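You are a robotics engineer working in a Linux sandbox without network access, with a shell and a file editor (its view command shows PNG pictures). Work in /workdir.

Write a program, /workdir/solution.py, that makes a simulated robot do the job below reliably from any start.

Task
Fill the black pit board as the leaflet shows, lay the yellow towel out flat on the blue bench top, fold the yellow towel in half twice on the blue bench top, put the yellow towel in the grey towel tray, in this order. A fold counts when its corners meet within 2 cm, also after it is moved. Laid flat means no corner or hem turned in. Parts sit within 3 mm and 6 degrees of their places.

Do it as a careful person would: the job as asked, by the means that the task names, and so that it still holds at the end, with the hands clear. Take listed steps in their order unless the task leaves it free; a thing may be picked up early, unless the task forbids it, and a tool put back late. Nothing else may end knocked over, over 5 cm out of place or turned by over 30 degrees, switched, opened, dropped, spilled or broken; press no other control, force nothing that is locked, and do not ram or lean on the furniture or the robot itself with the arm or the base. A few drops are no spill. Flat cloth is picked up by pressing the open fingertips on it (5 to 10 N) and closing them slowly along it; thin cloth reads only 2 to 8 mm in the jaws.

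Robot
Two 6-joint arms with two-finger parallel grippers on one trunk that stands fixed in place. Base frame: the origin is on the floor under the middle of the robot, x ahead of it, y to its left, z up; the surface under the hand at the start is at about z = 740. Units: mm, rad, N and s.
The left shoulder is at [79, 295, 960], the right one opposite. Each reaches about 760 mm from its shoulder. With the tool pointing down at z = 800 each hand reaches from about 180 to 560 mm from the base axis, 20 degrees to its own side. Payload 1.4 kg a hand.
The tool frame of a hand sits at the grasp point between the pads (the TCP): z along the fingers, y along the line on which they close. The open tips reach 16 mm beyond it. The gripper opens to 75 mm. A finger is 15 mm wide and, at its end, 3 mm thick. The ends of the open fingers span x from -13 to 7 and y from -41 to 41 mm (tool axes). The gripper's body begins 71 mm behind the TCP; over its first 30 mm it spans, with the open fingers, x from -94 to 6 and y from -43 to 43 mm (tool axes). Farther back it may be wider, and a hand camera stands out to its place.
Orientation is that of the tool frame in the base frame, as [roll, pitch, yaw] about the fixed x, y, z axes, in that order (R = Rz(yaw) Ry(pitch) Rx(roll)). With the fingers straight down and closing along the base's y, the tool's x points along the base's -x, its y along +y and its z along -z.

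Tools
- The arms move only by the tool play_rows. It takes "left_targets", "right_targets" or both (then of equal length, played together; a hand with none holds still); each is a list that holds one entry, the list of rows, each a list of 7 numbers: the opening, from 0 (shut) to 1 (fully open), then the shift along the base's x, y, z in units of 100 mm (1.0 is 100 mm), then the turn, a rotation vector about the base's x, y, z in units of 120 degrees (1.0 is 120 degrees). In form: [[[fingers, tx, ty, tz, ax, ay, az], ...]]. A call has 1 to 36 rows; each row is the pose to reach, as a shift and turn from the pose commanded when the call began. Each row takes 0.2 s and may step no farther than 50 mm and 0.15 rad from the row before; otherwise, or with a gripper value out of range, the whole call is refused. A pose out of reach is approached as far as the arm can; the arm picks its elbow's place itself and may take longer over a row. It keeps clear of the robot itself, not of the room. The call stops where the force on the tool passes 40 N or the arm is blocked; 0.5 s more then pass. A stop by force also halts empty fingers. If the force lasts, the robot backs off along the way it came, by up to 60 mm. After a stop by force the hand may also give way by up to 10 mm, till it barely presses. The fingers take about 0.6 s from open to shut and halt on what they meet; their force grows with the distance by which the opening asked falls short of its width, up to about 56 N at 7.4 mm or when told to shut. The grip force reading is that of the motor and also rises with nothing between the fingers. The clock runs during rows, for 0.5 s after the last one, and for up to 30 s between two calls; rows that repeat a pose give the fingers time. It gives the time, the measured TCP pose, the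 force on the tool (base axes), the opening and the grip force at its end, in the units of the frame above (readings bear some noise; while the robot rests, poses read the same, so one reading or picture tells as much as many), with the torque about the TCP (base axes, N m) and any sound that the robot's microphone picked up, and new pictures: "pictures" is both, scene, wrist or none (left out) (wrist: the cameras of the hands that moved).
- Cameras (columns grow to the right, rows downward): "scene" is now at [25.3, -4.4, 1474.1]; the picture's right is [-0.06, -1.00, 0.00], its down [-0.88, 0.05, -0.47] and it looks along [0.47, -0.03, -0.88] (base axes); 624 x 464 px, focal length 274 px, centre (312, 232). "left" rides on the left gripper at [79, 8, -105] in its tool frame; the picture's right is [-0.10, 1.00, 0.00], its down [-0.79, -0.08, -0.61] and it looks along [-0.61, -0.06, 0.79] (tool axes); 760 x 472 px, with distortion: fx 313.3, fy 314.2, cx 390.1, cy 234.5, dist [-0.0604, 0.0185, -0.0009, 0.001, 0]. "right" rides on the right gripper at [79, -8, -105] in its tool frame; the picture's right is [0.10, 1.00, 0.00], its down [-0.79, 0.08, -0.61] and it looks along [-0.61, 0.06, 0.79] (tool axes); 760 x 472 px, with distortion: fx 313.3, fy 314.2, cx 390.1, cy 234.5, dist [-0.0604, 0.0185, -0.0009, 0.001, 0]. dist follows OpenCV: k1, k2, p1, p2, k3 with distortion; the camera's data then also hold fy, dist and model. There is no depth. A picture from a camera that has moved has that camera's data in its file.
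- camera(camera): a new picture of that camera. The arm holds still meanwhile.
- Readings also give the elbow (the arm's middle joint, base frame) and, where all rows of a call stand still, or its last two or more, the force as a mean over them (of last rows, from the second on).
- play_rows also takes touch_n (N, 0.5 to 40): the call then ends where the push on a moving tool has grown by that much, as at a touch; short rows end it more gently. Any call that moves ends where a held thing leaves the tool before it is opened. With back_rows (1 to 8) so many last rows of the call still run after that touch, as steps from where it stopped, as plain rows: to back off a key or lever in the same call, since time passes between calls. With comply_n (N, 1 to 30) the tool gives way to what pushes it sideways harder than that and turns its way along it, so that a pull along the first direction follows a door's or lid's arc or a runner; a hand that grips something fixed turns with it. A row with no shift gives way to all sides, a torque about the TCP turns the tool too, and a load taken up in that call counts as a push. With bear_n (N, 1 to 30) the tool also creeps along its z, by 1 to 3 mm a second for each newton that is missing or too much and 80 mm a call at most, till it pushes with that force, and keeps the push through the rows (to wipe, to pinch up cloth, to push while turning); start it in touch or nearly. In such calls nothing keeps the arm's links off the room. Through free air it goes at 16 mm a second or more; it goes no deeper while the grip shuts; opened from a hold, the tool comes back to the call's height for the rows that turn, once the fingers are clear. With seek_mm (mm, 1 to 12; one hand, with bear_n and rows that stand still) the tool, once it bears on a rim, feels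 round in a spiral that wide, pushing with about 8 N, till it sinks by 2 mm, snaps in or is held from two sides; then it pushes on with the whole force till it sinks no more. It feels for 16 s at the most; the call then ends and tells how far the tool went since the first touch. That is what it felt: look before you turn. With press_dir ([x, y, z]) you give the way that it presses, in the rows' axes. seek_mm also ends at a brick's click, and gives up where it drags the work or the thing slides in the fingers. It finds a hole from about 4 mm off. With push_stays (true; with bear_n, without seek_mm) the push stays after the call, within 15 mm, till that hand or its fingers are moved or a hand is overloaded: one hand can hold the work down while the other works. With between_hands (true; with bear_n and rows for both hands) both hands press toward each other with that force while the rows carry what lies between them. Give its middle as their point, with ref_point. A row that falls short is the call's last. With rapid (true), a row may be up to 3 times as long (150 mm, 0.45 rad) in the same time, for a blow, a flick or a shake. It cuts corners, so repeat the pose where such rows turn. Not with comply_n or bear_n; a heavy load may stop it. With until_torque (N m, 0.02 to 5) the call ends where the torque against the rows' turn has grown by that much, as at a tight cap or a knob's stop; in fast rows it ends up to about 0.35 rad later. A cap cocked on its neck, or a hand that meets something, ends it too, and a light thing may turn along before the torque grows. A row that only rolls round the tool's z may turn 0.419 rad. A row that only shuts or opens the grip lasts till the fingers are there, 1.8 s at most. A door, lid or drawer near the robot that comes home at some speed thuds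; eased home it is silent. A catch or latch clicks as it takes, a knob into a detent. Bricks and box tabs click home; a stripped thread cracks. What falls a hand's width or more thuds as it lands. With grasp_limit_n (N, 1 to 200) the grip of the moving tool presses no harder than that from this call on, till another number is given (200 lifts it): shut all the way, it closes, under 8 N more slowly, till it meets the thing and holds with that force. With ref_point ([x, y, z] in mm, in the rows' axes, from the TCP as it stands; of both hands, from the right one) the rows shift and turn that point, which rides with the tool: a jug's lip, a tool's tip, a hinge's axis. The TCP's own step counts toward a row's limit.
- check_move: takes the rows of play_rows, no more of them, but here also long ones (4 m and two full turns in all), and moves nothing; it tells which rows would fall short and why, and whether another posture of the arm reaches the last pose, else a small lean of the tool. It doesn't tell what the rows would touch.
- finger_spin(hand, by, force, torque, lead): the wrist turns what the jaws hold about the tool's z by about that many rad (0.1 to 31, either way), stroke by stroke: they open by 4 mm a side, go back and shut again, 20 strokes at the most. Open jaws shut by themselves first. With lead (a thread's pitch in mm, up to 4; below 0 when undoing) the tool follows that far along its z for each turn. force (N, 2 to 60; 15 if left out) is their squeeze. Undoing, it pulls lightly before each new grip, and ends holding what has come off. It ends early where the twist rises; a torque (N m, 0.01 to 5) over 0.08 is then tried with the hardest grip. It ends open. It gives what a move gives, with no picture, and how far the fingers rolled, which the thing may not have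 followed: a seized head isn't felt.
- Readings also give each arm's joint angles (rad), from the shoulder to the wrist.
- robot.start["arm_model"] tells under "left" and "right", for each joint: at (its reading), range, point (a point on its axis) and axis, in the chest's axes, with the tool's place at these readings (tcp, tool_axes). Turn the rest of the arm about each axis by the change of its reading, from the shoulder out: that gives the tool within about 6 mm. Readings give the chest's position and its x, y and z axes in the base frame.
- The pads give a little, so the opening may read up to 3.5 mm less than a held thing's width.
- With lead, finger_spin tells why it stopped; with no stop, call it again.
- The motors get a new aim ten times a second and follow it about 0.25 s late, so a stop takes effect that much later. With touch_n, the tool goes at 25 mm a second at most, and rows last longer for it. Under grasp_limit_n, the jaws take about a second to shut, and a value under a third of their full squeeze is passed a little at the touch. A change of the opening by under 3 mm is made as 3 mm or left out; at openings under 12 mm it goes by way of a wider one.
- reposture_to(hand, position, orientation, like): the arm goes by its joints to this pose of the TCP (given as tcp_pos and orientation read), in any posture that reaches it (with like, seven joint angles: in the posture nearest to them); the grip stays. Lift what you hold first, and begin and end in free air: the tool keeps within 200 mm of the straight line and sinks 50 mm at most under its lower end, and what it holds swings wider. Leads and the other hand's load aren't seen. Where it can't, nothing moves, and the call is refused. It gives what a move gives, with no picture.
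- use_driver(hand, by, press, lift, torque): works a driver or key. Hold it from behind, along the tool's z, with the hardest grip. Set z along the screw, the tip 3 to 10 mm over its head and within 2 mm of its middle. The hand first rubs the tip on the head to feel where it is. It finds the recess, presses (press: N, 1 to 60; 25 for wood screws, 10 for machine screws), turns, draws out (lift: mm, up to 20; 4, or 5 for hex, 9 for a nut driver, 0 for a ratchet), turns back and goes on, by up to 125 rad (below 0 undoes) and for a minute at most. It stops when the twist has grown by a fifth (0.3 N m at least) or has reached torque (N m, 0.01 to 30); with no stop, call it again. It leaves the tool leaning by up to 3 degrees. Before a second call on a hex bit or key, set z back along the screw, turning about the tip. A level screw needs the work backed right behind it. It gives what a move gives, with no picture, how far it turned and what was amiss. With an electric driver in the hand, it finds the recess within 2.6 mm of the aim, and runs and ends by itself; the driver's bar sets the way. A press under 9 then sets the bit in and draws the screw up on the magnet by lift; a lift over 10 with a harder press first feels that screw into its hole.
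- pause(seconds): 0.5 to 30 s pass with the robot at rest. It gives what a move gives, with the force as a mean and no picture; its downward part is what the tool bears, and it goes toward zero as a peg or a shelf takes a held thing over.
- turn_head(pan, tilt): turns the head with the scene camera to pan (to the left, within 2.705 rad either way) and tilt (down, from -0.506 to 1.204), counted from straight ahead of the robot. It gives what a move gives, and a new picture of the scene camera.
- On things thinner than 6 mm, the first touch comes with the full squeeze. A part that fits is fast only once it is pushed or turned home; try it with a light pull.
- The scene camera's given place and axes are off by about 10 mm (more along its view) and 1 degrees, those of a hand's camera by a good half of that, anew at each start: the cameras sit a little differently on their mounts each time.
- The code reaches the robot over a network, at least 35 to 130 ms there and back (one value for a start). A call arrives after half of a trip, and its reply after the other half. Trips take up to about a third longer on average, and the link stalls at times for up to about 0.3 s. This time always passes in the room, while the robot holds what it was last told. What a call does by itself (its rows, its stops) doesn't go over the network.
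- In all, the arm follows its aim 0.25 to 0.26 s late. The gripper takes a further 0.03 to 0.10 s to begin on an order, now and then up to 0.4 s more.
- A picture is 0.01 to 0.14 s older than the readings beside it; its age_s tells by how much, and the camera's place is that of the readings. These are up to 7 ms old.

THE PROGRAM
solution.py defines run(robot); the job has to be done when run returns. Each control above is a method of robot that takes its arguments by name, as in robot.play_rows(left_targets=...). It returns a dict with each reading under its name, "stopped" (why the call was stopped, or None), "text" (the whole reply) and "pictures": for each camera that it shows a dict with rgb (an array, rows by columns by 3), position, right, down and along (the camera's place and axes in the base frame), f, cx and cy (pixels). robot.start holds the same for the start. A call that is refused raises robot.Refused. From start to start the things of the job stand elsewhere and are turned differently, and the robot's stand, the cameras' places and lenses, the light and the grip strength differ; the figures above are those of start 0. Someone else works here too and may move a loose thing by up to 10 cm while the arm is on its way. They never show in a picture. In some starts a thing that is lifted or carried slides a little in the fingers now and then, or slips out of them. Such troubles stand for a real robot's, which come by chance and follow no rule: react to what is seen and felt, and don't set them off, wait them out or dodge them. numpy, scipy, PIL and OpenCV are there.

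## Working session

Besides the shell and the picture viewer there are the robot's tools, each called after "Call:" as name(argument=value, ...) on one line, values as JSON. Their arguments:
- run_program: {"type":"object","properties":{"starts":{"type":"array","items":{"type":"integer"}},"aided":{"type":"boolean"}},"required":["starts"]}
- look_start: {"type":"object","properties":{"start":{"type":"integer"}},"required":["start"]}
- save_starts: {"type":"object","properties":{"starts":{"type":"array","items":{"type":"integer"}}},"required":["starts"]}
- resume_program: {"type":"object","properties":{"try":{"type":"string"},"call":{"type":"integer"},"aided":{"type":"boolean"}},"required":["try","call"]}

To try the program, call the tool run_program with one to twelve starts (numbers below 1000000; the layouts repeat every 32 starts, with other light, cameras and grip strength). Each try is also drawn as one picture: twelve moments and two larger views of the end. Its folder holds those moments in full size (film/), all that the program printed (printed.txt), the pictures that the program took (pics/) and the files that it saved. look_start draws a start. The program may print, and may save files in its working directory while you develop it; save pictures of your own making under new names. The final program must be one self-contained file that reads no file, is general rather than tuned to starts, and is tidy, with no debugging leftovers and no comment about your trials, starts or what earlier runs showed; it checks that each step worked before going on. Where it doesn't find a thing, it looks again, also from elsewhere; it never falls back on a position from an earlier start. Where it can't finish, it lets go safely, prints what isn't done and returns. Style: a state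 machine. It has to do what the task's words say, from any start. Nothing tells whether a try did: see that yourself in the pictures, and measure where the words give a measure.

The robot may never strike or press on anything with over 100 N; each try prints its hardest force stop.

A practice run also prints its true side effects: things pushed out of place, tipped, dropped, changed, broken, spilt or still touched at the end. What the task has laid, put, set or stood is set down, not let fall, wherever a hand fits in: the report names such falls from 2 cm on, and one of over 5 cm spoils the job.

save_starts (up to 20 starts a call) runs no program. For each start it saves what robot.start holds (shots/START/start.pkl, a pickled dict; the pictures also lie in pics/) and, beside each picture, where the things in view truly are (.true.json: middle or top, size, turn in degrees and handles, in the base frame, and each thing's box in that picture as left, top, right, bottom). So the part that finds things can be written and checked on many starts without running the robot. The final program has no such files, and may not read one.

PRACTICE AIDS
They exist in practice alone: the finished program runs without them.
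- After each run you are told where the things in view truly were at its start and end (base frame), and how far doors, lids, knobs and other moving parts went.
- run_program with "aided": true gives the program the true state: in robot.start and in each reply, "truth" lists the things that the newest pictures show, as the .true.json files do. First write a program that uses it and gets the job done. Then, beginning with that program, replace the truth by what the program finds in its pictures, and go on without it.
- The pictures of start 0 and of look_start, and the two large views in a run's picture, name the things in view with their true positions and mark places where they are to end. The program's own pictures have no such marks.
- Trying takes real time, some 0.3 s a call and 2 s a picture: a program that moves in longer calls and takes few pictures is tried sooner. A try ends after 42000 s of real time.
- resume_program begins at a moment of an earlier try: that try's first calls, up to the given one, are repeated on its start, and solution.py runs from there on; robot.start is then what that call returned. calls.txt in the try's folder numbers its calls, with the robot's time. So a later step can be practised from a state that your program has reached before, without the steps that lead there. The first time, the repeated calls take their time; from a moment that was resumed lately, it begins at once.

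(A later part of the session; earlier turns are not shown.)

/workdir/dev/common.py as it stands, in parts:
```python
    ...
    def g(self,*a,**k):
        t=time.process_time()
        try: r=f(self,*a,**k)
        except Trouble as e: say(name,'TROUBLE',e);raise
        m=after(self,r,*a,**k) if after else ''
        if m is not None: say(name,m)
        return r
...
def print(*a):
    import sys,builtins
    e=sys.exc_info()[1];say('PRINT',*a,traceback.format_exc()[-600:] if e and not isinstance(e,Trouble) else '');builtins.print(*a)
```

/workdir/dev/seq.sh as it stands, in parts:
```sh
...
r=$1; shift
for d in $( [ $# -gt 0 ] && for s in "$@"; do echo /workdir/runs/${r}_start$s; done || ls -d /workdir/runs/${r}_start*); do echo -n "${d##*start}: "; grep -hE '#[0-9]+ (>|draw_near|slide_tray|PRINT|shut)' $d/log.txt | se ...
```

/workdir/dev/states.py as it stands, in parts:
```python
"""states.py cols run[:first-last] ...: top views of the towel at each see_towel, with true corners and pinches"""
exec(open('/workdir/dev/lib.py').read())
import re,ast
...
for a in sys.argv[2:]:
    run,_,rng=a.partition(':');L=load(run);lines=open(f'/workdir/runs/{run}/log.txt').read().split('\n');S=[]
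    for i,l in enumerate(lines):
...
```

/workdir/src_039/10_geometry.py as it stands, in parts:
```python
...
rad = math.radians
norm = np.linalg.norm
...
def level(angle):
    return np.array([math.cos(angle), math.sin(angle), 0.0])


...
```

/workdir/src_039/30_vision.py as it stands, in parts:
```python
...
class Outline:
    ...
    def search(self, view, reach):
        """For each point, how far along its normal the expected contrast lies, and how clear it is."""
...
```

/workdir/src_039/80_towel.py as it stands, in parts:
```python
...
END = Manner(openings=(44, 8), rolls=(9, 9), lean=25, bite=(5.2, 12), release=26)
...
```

```bash
cd /workdir; cat > tmp/t32.py <<'E'
exec(open('/workdir/dev/lib.py').read())
import re,ast
for d in sorted(glob.glob('/workdir/runs/%s_start*'%sys.argv[1])):
    L=open(d+'/log.txt').read().replace('np.float64','').split('\n')
    for i,l in enumerate(L):
        if 'shut END' in l:
            m=ast.literal_eval(re.search(r"END (\[.*\]) was",l)[1])[0];g=lambda s:np.array([ast.literal_eval(x) for x in re.findall(r'\[[-\d, ]+\]',s.split('pairs')[1])][:4],float)
            nx=[x for x in L[i+1:i+3] if 'lifted' in x][0];a,b=g(l),g(nx);h=rad(int(m[2].split('/')[0]));al=level(h+math.pi/2);ah=level(h)
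            print(d[-3:],m[0],m[2],'w',m[-1],'drift along %3.0f ahead %3.0f'%(m[6]@al,m[6]@ah),'| left end along %3.0f ahead %3.0f'%((b[0]-a[0])@al,(b[0]-a[0])@ah),'| right corner along %3.0f ahead %3.0f'%((b[2]-a[2])@al,(b[2]-a[2])@ah),'off %3.0f -> %3.0f'%(a[3]@al,b[3]@al),'len %.0f'%norm(a[0]-a[2]))
E
python tmp/t32.py 039
```

```text
385 l 1/35/9 w 8.6 drift along -11 ahead   6 | left end along -12 ahead  -0 | right corner along  -6 ahead  15 off  12 ->  10 len 297
386 r 4/35/9 w 4.6 drift along  -5 ahead  23 | left end along -13 ahead  -4 | right corner along  -6 ahead  30 off  15 ->   7 len 297
386 r 8/35/9 w 4.8 drift along  -5 ahead  14 | left end along -10 ahead  -1 | right corner along  -6 ahead  11 off  10 ->  11 len 293
386 r 8/25/9 w 4.6 drift along  -7 ahead  16 | left end along  -6 ahead  -1 | right corner along -11 ahead  18 off   9 ->  14 len 290
386 r 10/25/9 w 4.6 drift along  -8 ahead  15 | left end along -11 ahead  -2 | right corner along  -7 ahead  26 off   8 ->   6 len 296
386 r 12/35/9 w 6.1 drift along  -4 ahead  15 | left end along  -9 ahead  -1 | right corner along  -2 ahead  13 off   6 ->   4 len 295
391 l -7/42/9 w 6.2 drift along -11 ahead   5 | left end along -13 ahead  -0 | right corner along  -4 ahead  17 off  13 ->   9 len 297
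394 r -2/35/9 w 4.2 drift along  -3 ahead  13 | left end along -10 ahead   0 | right corner along  -2 ahead  13 off  14 ->  11 len 297
394 r -3/35/9 w 7.0 drift along  -2 ahead  15 | left end along  -3 ahead   0 | right corner along  -3 ahead   9 off  13 ->  10 len 290
397 r -3/42/9 w 4.3 drift along  -2 ahead  15 | left end along  -9 ahead  -1 | right corner along   0 ahead  22 off  16 ->  12 len 297
397 r -3/42/9 w 4.5 drift along  -1 ahead  16 | left end along  -2 ahead  -1 | right corner along  -2 ahead  22 off  16 ->  12 len 290
397 r -2/35/9 w 4.5 drift along  -2 ahead  15 | left end along  -8 ahead  -1 | right corner along  -4 ahead  19 off  14 ->  10 len 292
397 r -1/35/9 w 4.7 drift along  -3 ahead  14 | left end along  -3 ahead   0 | right corner along  -4 ahead  19 off  10 ->   8 len 289
397 r -1/35/9 w 4.4 drift along  -4 ahead  14 | left end along  -4 ahead   0 | right corner along  -4 ahead  15 off   8 ->  14 len 290
400 r 10/35/9 w 4.2 drift along  -4 ahead  16 | left end along  -8 ahead  -0 | right corner along  -5 ahead  14 off   7 ->   7 len 292
400 r 10/35/9 w 4.2 drift along  -5 ahead  19 | left end along  -7 ahead  -1 | right corner along  -8 ahead  27 off   7 ->   3 len 289
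400 r 13/35/9 w 4.5 drift along  -8 ahead  21 | left end along -13 ahead  -2 | right corner along -12 ahead  25 off   3 ->   0 len 291
400 r 10/35/9 w 3.8 drift along  -3 ahead  14 | left end along  -6 ahead  -1 | right corner along  -6 ahead   8 off  -4 ->  -2 len 290
400 r 9/35/9 w 4.5 drift along  -4 ahead  15 | left end along  -5 ahead   1 | right corner along  -8 ahead  10 off  -5 ->  -2 len 288
400 r 9/35/9 w 6.3 drift along  -3 ahead  13 | left end along  -6 ahead   0 | right corner along  -7 ahead   9 off  -5 ->  -1 len 289
409 l -6/42/9 w 6.4 drift along -15 ahead  18 | left end along -20 ahead  -5 | right corner along -26 ahead  42 off -15 ->   9 len 282
```

```bash
cd /workdir; cat dev/sub.py; grep -n "\.lift(\|ease_off\|\.press(" src/*.py; cat src/70_parts.py
```

```text
def sub(f,a,b):
    f='/workdir/'+f;s=open(f).read();assert s.count(a)==1,(f,s.count(a),a);open(f,'w').write(s.replace(a,b))
def span(f,a,b,new):
    """replace from the start of a up to the start of b"""
    f='/workdir/'+f;s=open(f).read();assert s.count(a)==1,(f,s.count(a),a);i=s.index(a);j=s.index(b,i+1) if b else len(s);open(f,'w').write(s[:i]+new+s[j:])
src/50_arms.py:214:    def ease_off(self, arm):
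src/70_parts.py:241:        self.rig.lift([arm], 25)
src/70_parts.py:412:            self.rig.press([arm], 6, 2, seek_mm=5)
src/70_parts.py:413:            self.rig.ease_off(arm)
src/70_parts.py:432:            self.rig.lift([arm], part.depth + 20)
src/75_strokes.py:189:        self.rig.press(paths, 5, 5)
src/75_strokes.py:192:        self.rig.lift(paths, 35)
# ---------------------------------------------------------------- handling the parts

PAD = np.array([-1.5, 0.0, 9.5])
PLAY = 12.0
SQUEEZE = 45
LEANS = range(-20, 41, 10)


Style = collections.namedtuple("Style", "lean skew roll grip", defaults=(0, 0, 0))
Style.__doc__ = "How to take a part: the hand's lean, turn off the part's axis and roll about it; which grip of a pen."


def holding(point, heading, lean, floor=-math.inf, roll=0.0, width=0.0):
    """The tool pose with the pads at a point, or as near over it as the fingertips stay above a floor."""
    T = pose(point, rz(heading) @ rx(roll) @ ry(math.pi - lean)) @ pose(-PAD)
    lowest = apply(T, [[x, y * width / 2, 16.2] for x in (-5.5, 6.5) for y in (-1, 1)])[:, 2].min()
    return shifted(T, UP * max(0.0, floor - lowest))


def grasps(part, T, style):
    """Tool poses for taking a part that rests at T. A ring that has fallen over is taken by its flange."""
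    turn, lean = part.spot(T)[1] + rad(style.skew), rad(style.lean)
    if isinstance(part, Pen):
        point = apply(T, [0, 0, part.grips[style.grip]])
        return [holding(point, turn, lean, point[2] - part.width / 2 + 1.5, rad(style.roll), part.width)]
    headings = turn + np.radians(np.arange(90, 450, 60 if part.period < rad(90) else 20))
    if part.rest(T) is part.rests[0]:
        return [holding(T[:3, 3], heading, lean, max(T[2, 3], BENCH - 1) + part.flange + 2) for heading in headings]
    on_side, point = part.rest(T) is part.rests[2], apply(T, [0, 0, part.flange / 2])
    return [holding(point, heading, lean) for heading in ([turn, turn + math.pi] if on_side else headings)]


def makeshift_styles(part):
    """All ways to take a part just to move it, and what each costs."""
    if isinstance(part, Pen):
        styles = itertools.product((-15, 0, 15, 30), (0, 180), (0, -12, 12, -22, 22, -32, 32), (0, 1))
    else:
        styles = itertools.product(range(-45, 46, 5), (0,) if part.has_fallen() else (0, -15, 15, 30))
    styles = [Style(*style) for style in styles]
    return {s: abs(s.lean - 15) / 30 + abs(wrap(s.skew, 180)) / 15 + abs(s.roll) / 10 for s in styles}


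def resting_holds(part, style):
    """A part's poses in a hand that has taken it off the bench."""
    T = part.at([0, 0], 0)
    return [inv(grasp) @ T for grasp in grasps(part, T, style)]


def upright_holds(part, lean):
    """A part's poses in a hand that can seat it. A pen is gripped across its clip's direction."""
    if isinstance(part, Pen):
        return [inv(holding([0, 0, part.grips[1]], rad(heading), rad(lean))) for heading in (90, -90)]
    return resting_holds(part, Style(lean))


def hands_apart(part, giving, taking):
    """The gap between two hands that hold one part so."""
    return gap_between(*(placed(inv(hold), hand_balls(part.width + 2 * PLAY)) for hold in (giving, taking)))


def fitting_styles(part, leans):
    """The ways to take a part after which it can be seated with one of these leans, and what each costs."""
    if isinstance(part, Ring):
        return {Style(lean): cost for lean, cost in leans.items()}
    styles = {}
    for style in [Style(lean, skew) for lean in LEANS for skew in (0, 180)]:
        gaps = {lean: hands_apart(part, resting_holds(part, style)[0], upright_holds(part, lean)[0]) for lean in leans}
        styles[style] = abs(style.lean - 15) / 20 + min(leans[lean] + crowding(gaps[lean]) for lean in leans)
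    return styles


class Handler:
    """Takes the parts off the bench and seats them on the board."""

    def __init__(self, mover):
        self.mover, self.rig, self.scene, self.arms = mover, mover.rig, mover.scene, mover.arms

    def handiest(self, arm, choices, clearance, width, rise):
        """The best of some (cost, tool pose, ...) choices that the arm can come down to from `rise` above."""

        def tightness(choice):
            return crowding(min(clearance(shifted(choice[1], UP * z), width, True, False) for z in (0, rise / 2, rise)))

        def effort(T):
            return max(strain(arm, T), strain(arm, shifted(T, UP * rise))) + self.mover.whim(T)

        return least_costly([(cost + effort(T), T, *more) for cost, T, *more in choices], tightness)

    def seating(self, arm, part, hold):
        """The best (cost, tool pose, the part's pose on the board) for a part that is held so, or None."""
        board, choices = self.scene.board, []
        taken = [other.seat[:3, 3] for other in self.scene.seated()]
        for seat, turn in itertools.product(part.seats, range(0, 360, 15)):
            if all(norm(seat - other) > 10 for other in taken):
                place = pose(seat, rz(rad(turn)))
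                unlike = isinstance(part, Ring) and abs(wrap(rad(turn), part.period)) > 0.01
                far_first = 8 - norm(apply(board.T, seat) - shoulder(arm.hand)) / 100
                choices.append((0.8 * unlike + far_first, board.T @ place @ inv(hold), place))
        return self.handiest(arm, choices, self.mover.room(arm, part, other=False), part.width + 9, part.depth + 22)

    def seating_leans(self, part):
        """The arm that is to seat a part, and what each lean of its hand costs there."""
        for arm in self.by_nearness(self.scene.board.middle()):
            seatings = {lean: self.seating(arm, part, upright_holds(part, lean)[0]) for lean in LEANS}
            costs = {lean: best[0] + abs(lean - 15) / 20 for lean, best in seatings.items() if best}
            if costs:
                return arm, costs
        raise Trouble(f"the place of the {part.name} is out of reach")

    def by_nearness(self, point):
        return sorted(self.arms.values(), key=lambda arm: norm(point - shoulder(arm.hand)))

    def best_grasp(self, arm, part, styles, T=None, but=()):
        """The best (cost, tool pose, style) for taking a part, given what each style costs later, or None."""
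        T, choices = part.T if T is None else T, []
        for style, cost in styles.items():
            for G in grasps(part, T, style):
                askance = 0 if part.rest(T) is part.rests[0] else 5 * (1 - G[:3, 2] @ T[:3, 2])
                choices.append((cost + askance + arm.distance(G) / 6, G, style))
        return self.handiest(arm, choices, self.mover.room(arm, part, *but, other=False), part.girth(T) + PLAY, 40)

    def is_covered(self, part):
        """Whether the towel lies on a part, or so near it that the fingers would catch the cloth."""

        def can_take(*but):
            return any(self.best_grasp(arm, part, makeshift_styles(part), but=but) for arm in self.arms.values())

        return self.scene.covers(part) or not can_take() and can_take(self.scene.heap)

    def recognise(self, view, part, close=False):
        """Update a resting part's pose from a hand's picture; tells whether it was seen."""
        fit = resting_fit(view.among(self.scene.things(part)), part, part.T)
        if not close and (fit.share < 0.75 or fit.count < 30):
            other = self.scene.find(view, part, part.spot()[0], least=0.45)
            fit = other if other and other.share > fit.share else fit
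        if fit.share < 0.4 or fit.count < 25:
            return False
        part.T = fit.T
        return True

    def confirm(self, part, first):
        """Get a close look at a resting part, with a certain arm if that can; tells whether it is there."""
        for arm, distances in ((first, (230, 280, 340)), (first, (400, 330, 460)), (self.mover.other(first), (300, 400))):
            view = self.mover.look_at(arm, part.middle(), distances)
            if view and self.recognise(view, part):
                return True
        part.T = None
        return False

    def locate(self, part, first):
        """Tells whether a part rests where it was seen or, failing that, anywhere else on the bench."""
        if part.T is not None and self.confirm(part, first):
            return True
        middle = self.scene.bench.T[1, 3]
        spots = [np.array([x, middle + y, BENCH]) for x in (200, 520) for y in (420, 140, -140, -420)]
        for spot in sorted(spots, key=lambda spot: abs(spot[1] - first.T[1, 3]) + spot[0]):
            view = self.mover.look_at(self.by_nearness(spot)[0], spot, (380, 320, 460))
            fit = view and self.scene.find(view, part, least=0.45)
            if fit:
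                part.T = fit.T
                if self.confirm(part, first):
                    return True
        return False

    def inspect(self, part, first):
        if not self.locate(part, first):
            raise Trouble(f"the {part.name} is nowhere to be seen")

    def picker(self, part):
        """The arm that is to take a part off the bench; a pen changes hands before it is seated."""
        seater = self.seating_leans(part)[0]
        return self.mover.other(seater) if isinstance(part, Pen) else seater

    def fetch(self, part):
        """Get a part that has been located into the hand that is to seat it; gives that arm."""
        (seater, leans), picker = self.seating_leans(part), self.picker(part)
        styles = fitting_styles(part, leans)
        if not self.best_grasp(picker, part, styles):
            self.bring_nearer(part, picker, styles)
        self.pick(picker, part, styles)
        if picker.width > part.width + 1.5:
            raise Trouble(f"the {part.name} does not sit square in the jaws")
        if picker is not seater:
            self.hand_over(picker, seater, leans)
        return seater

    def set_upright(self, part):
        """Turn a ring that has fallen over, by passing it from hand to hand."""
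        styles = makeshift_styles(part)
        for giver in self.by_nearness(part.middle()):
            if self.best_grasp(giver, part, styles):
                taker = self.mover.other(giver)
                self.pick(giver, part, styles)
                self.hand_over(giver, taker, {lean: abs(lean - 20) / 20 for lean in LEANS})
                return self.put_aside(taker)
        raise Trouble(f"the {part.name} cannot be taken where it has fallen")

    def bring_nearer(self, part, picker, styles):
        """Move a part to where it can be taken in one of the styles."""
        anyhow = makeshift_styles(part)
        for arm in self.by_nearness(part.middle()):
            if self.best_grasp(arm, part, anyhow):
                self.pick(arm, part, anyhow)
                self.put_aside(arm, lambda T: self.best_grasp(picker, part, styles, T))
                return self.inspect(part, picker)
        raise Trouble(f"the {part.name} cannot be taken where it lies")

    def hover(self, arm, part, styles):
        """Get over a resting part and see that it is still there; gives the pose for taking it."""
        rest = part.rest(part.T)
        for _ in range(4):
            best = self.best_grasp(arm, part, styles)
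            if not best:
                raise Trouble(f"the {part.name} cannot be taken where it lies")
            self.mover.travel(arm, shifted(best[1], UP * 40), margin=20)
            seen = self.recognise(self.rig.hand_view(arm), part, close=True)
            if not seen:
                self.inspect(part, arm)
            if part.rest(part.T) is not rest:
                raise Trouble(f"the {part.name} does not lie as it seemed to")
            grasp = min(grasps(part, part.T, best[2]), key=lambda G: strides(G, best[1]))
            if seen and norm(grasp[:3, 3] - best[1][:3, 3]) < 16 and strides(grasp, best[1]) < 4.5:
                return grasp
        raise Trouble(f"the {part.name} does not keep still")

    def pick(self, arm, part, styles):
        """Take a part off the bench in one of the styles; higher up where the jaws meet its flange."""
        width = part.girth(part.T)
        arm.opening = width + PLAY + 8
        grasp = self.hover(arm, part, styles)
        arm.opening = width + PLAY
        self.rig.settle({arm: shifted(grasp, UP * 22)}, tries=1)
        self.rig.settle({arm: shifted(grasp, UP * 6)}, tries=1, speed=0.3)
        for rise in (0, 4, 8):
            self.rig.settle({arm: shifted(grasp, UP * rise)}, within=1.5, tries=2, speed=0.2)
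            self.rig.grip({arm: 0}, grasp_limit_n=SQUEEZE)
            if arm.width < width + 6.5:
                break
            self.rig.grip({arm: width + PLAY + 4}, grasp_limit_n=200)
        self.note_hold(arm, part)
        self.rig.lift([arm], 25)
        self.check_hold(arm)

    def note_hold(self, arm, part):
        """Reckon with a part in the jaws, which have set it square between them."""
        hold = inv(arm.T) @ part.T
        axis = hold[:3, 2]
        hold = pose(hold[:3, 3], rotm(np.cross(axis, unit(axis * [1, 0, 1]))) @ hold[:3, :3])
        gripped = apply(hold, [0, 0, (PAD - hold[:3, 3]) @ hold[:3, 2]])
        arm.held, arm.hold = part, shifted(hold, [0, -gripped[1], 0])
        self.check_hold(arm)

    def check_hold(self, arm):
        part = arm.held
        part.T = arm.T @ arm.hold
        if not part.width - 5 < arm.width < part.widest + 3:
            arm.held, part.T = None, part.at(*part.spot())
            raise Trouble(f"the {part.name} is not in the jaws")

    def refit_hold(self, arm, view):
        """Measure how the part sits in the jaws."""
        part, fits = arm.held, []
        view, pad = view.among(self.scene.things(part)), arm.T @ pose(PAD)
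        solids = [moved(solid, pose(-PAD) @ arm.hold) for solid in part.solids]
        for shift, tip in ((0, 0), (5, 0), (0, 8), (0, -8)):
            T = pad @ pose([0, 0, shift], ry(rad(tip)))
            fits.append(Fit([view], solids, T, [3, 0.5, 3, 1, 5, 1], pad, (14, 8, 5, 3, 2), BENCH_BLUE))
            if fits[-1].share > 0.8:
                break
        best = max(fits, key=lambda fit: fit.count)
        if best.share > 0.5 and best.count > 25:
            arm.hold = inv(arm.T) @ best.T @ pose(-PAD) @ arm.hold
        self.check_hold(arm)

    def meeting(self, giver, taker, leans):
        """The best (cost, giver's pose, taker's pose, taker's hold) for passing a part on, low over the bench."""
        part, choices = giver.held, []
        backs = {giver: pose([0, 0, -50]), taker: pose([0, 0, -part.clear - 12])}
        holds = [(cost, hold) for lean, cost in leans.items() for hold in upright_holds(part, lean)]
        holds = [(cost + crowding(hands_apart(part, giver.hold, hold), 1.0), hold) for cost, hold in holds]
        holds = sorted(holds, key=lambda entry: entry[0])[: 4 if isinstance(part, Pen) else 24]
        turns = Rotation.random(1500, random_state=0).as_matrix()
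        turns = turns[turns[:, 2, 2] < 0.2]
        places = itertools.cycle(itertools.product((300, 370), (-120, -40, 40), (830, 870, 930, 1000)))
        for R, place in zip(turns, places):
            G = pose(place, R)
            own = strain(giver, G) + (place[2] - 830) / 60 + giver.distance(G) / 8 + self.mover.whim(G)
            for cost, hold in holds if own < 10 else ():
                T = G @ giver.hold @ inv(hold)
                apart = strain(taker, T @ backs[taker]) + strain(giver, G @ backs[giver])
                choices.append((own + cost + max(strain(taker, T), apart), G, T, hold))
        rooms = {arm: self.mover.room(arm, other=False) for arm in (giver, taker)}

        def tightness(choice):
            G, T, wide = choice[1], choice[2], max(giver.width, part.width) + 2 * PLAY
            around = [rooms[a](P @ back, wide) for a, P in ((giver, G), (taker, T)) for back in (pose(), backs[a])]
            arms = gap_between(giver.balls(G, wide, False), taker.balls(T, wide))
            return crowding(min(around) - 12) + crowding(arms, 1.0)

        return least_costly(choices, tightness)

    def hand_over(self, giver, taker, leans):
        """Pass a part to the other hand, which takes it from its upper end."""
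        part = giver.held
        self.refit_hold(giver, self.rig.hand_view(giver))
        best = self.meeting(giver, taker, leans)
        if not best:
            raise Trouble(f"the hands cannot meet to pass the {part.name}")
        hold, taker.opening = best[3], part.width + 2 * PLAY
        self.mover.travel(giver, best[1], margin=20)
        self.refit_hold(giver, self.rig.hand_view(giver))
        self.mover.travel(taker, part.T @ inv(hold) @ pose([0, 0, -part.clear - 12]), margin=20)
        for back in (part.clear - 25, 20, 0):
            self.check_hold(giver)
            view = self.rig.hand_view(taker).among(self.scene.things(part) + gripper(giver.T, giver.width))
            guess = slide(view, part.solids, [part.T], 30, BENCH_BLUE)[:1] or [(0, part.T)]
            fit = Fit([view], part.solids, guess[0][1], [4, 4, 4, 1.5, 1.5, 1.5], part.T, behind=BENCH_BLUE)
            part.T = fit.T if fit.share > 0.5 and fit.count > 25 else part.T
            self.rig.settle({taker: part.T @ inv(hold) @ pose([0, 0, -back])}, 1.5, 1 if back else 2, 0.3)
        self.rig.grip({taker: 0}, grasp_limit_n=SQUEEZE)
        self.note_hold(taker, part)
        self.rig.grip({giver: giver.width + 2 * PLAY}, grasp_limit_n=200)
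        giver.held = None
        self.rig.straight({giver: giver.T @ pose([0, 0, -50])}, 0.5)
        self.check_hold(taker)
        self.mover.step_aside(giver)

    def lower(self, arm, goal):
        """Let the held part down in steps till it stalls, as the soft joints lag; gives how far it is from the goal."""
        owed = 0.0
        for _ in range(8):
            height = arm.T[2, 3] - goal[2, 3]
            if height < 1.5 or arm.force[2] > 5 or owed > 18:
                break
            aim = max(height - 14, -1.5)
            self.rig.settle({arm: shifted(goal, UP * aim)}, tries=1, speed=0.2)
            owed += arm.T[2, 3] - goal[2, 3] - aim
        return arm.T[2, 3] - goal[2, 3]

    def let_go(self, arm, rise):
        part, arm.held = arm.held, None
        self.rig.grip({arm: max(arm.width, part.width) + 9}, grasp_limit_n=200)
        self.rig.settle({arm: shifted(arm.T, UP * rise)}, within=10, tries=2)

    def put_aside(self, arm, suits=lambda T: True):
        """Set the part in the jaws down on a free spot of the bench, as near to its usual rest as the hand allows."""
        part, choices = arm.held, []
        low, high = self.scene.bounds()
        ways = [(4 * k, rest) for k, rest in enumerate(part.rests)]
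        if isinstance(part, Pen):
            ways = [(slant / 2, part.rests[0] @ pose(R=ry(rad(-slant)))) for slant in (0, 20, 40, 60)]
        for x, y, turn in itertools.product(range(250, 480, 45), range(-280, 281, 70), range(0, 360, 30)):
            if x > low[0] + part.radius + 15 and low[1] + 100 < y < high[1] - 100:
                for cost, rest in ways:
                    T = part.at([x, y], rad(turn), rest) @ pose(R=rz(-bearing(arm.hold[2, :2])))
                    choices.append((abs(x - 340) / 100 + abs(y) / 150 + cost, T @ inv(arm.hold), T))
        clearance, things = self.mover.room(arm, other=False), self.scene.obstacles(part)

        def tightness(choice):
            room = min(clearance(choice[1], arm.width + 10, True, False), gap(placed(choice[2], part.balls), things) - 25)
            return crowding(room) if room < 3 or suits(choice[2]) else math.inf

        choices = [(c + max(strain(arm, G), strain(arm, shifted(G, UP * 40))), G, T) for c, G, T in choices]
        best = least_costly(choices, tightness)
        if not best:
            raise Trouble(f"there is no free spot for the {part.name}")
        self.mover.travel(arm, shifted(best[1], UP * 25), margin=20)
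        self.lower(arm, best[1])
        part.T = part.at(*part.spot(best[2]), part.rest(best[2]))
        self.let_go(arm, 50)

    def sight_seat(self, arm):
        """Look at the board and at the part in the jaws, in one picture; tells whether the board was seen."""
        view, board = self.rig.hand_view(arm), self.scene.board
        self.check_hold(arm)
        fit = self.mover.refit(view, board, reach=0) or self.mover.refit(view, board, reach=50)
        if fit:
            board.T = fit.T
        if isinstance(arm.held, Ring):
            self.refit_hold(arm, view)
        return fit is not None

    def over_seat(self, arm, place, height):
        return self.scene.board.T @ shifted(place, UP * height) @ inv(arm.hold)

    def approach_seat(self, arm):
        """Carry the part in the jaws to above its place, wherever the board is by then; gives that place."""
        part, board = arm.held, self.scene.board
        for _ in range(4):
            best = self.seating(arm, part, arm.hold)
            if not best:
                raise Trouble(f"the {part.name} cannot be seated as it is held")
            self.mover.travel(arm, self.over_seat(arm, best[2], part.depth + 40), margin=20)
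            if not self.sight_seat(arm):
                self.mover.find_board(arm)
            elif norm(part.T[:2, 3] - (board.T @ best[2])[:2, 3]) < 20:
                return best[2]
        raise Trouble("the board does not keep still")

    def insert(self, arm, place, feel):
        """Line the part up over its place and let it down, feeling round if need be; tells whether it went home."""
        part = arm.held
        for height in (14, 9, 7, 7, 7):
            self.rig.settle({arm: self.over_seat(arm, place, part.depth + height)}, tries=1, speed=0.35)
            if not self.sight_seat(arm):
                return False
            miss = (inv(self.scene.board.T @ place) @ part.T)[:3, 3] - UP * part.depth
            if norm(miss[:2]) < 1.0 and miss[2] < 13:
                break
        home = self.over_seat(arm, place, 0)
        if self.lower(arm, home) > part.leeway and feel:
            self.rig.press([arm], 6, 2, seek_mm=5)
            self.rig.ease_off(arm)
            self.lower(arm, home)
        self.check_hold(arm)
        miss = (inv(self.scene.board.T @ place) @ part.T)[:3, 3]
        return miss[2] < part.leeway and norm(miss[:2]) < 12

    def seat(self, arm):
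        """Set the part in the jaws on its peg or into its tube, and let go.

        A pen is seen end on, so its slant in the jaws is unsure: each attempt allows for another.
        """
        part, hold = arm.held, arm.hold
        for attempt, slant in enumerate((0, -2.3, 2.3, -4.6, 4.6)):
            if isinstance(part, Pen):
                arm.hold = pose(PAD, ry(rad(slant))) @ pose(-PAD) @ hold
            place = self.approach_seat(arm)
            if self.insert(arm, place, attempt > 0 and isinstance(part, Ring)):
                part.seat = place
                return self.let_go(arm, part.clear)
            self.rig.lift([arm], part.depth + 20)
        raise Trouble(f"the {part.name} did not go home")

    def at_home(self, view, part):
        """How much of a seated part's outline shows where it should; None if too little of it is in sight."""
        view = view.among(self.scene.things(part))
        crisp = [solid for solid in part.solids if not solid.shiny]
        fit = Fit([view], crisp, part.T, [1, 1, 1, 2, 2, 20], reaches=(4, 3, 2), behind=BENCH_BLUE)
        return fit.share if len(fit.edges[0][3]) > 14 else None

    def astray(self, parts):
        """Those of the parts, thought seated, that no view of the board shows in their places."""
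        board, doubts = self.scene.board, {part: [] for part in parts}
        arm = self.by_nearness(board.middle())[0]
        self.mover.find_board(arm)
        seen_from = []
        for T in self.mover.viewpoints(arm, board.middle(), (260, 320, 380), margin=50):
            if doubts and len(seen_from) < 4 and all(strides(T, other) > 4 for other in seen_from):
                seen_from.append(T)
                self.mover.travel(arm, T)
                view = self.rig.hand_view(arm)
                fit = self.mover.refit(view, board)
                if fit:
                    board.T = fit.T
                    shares = {part: self.at_home(view, part) for part in doubts}
                    doubts = {part: doubts[part] + [s] * (s is not None) for part, s in shares.items() if (s or 0) < 0.4}
        return [part for part, shares in doubts.items() if len(shares) > 1]
```

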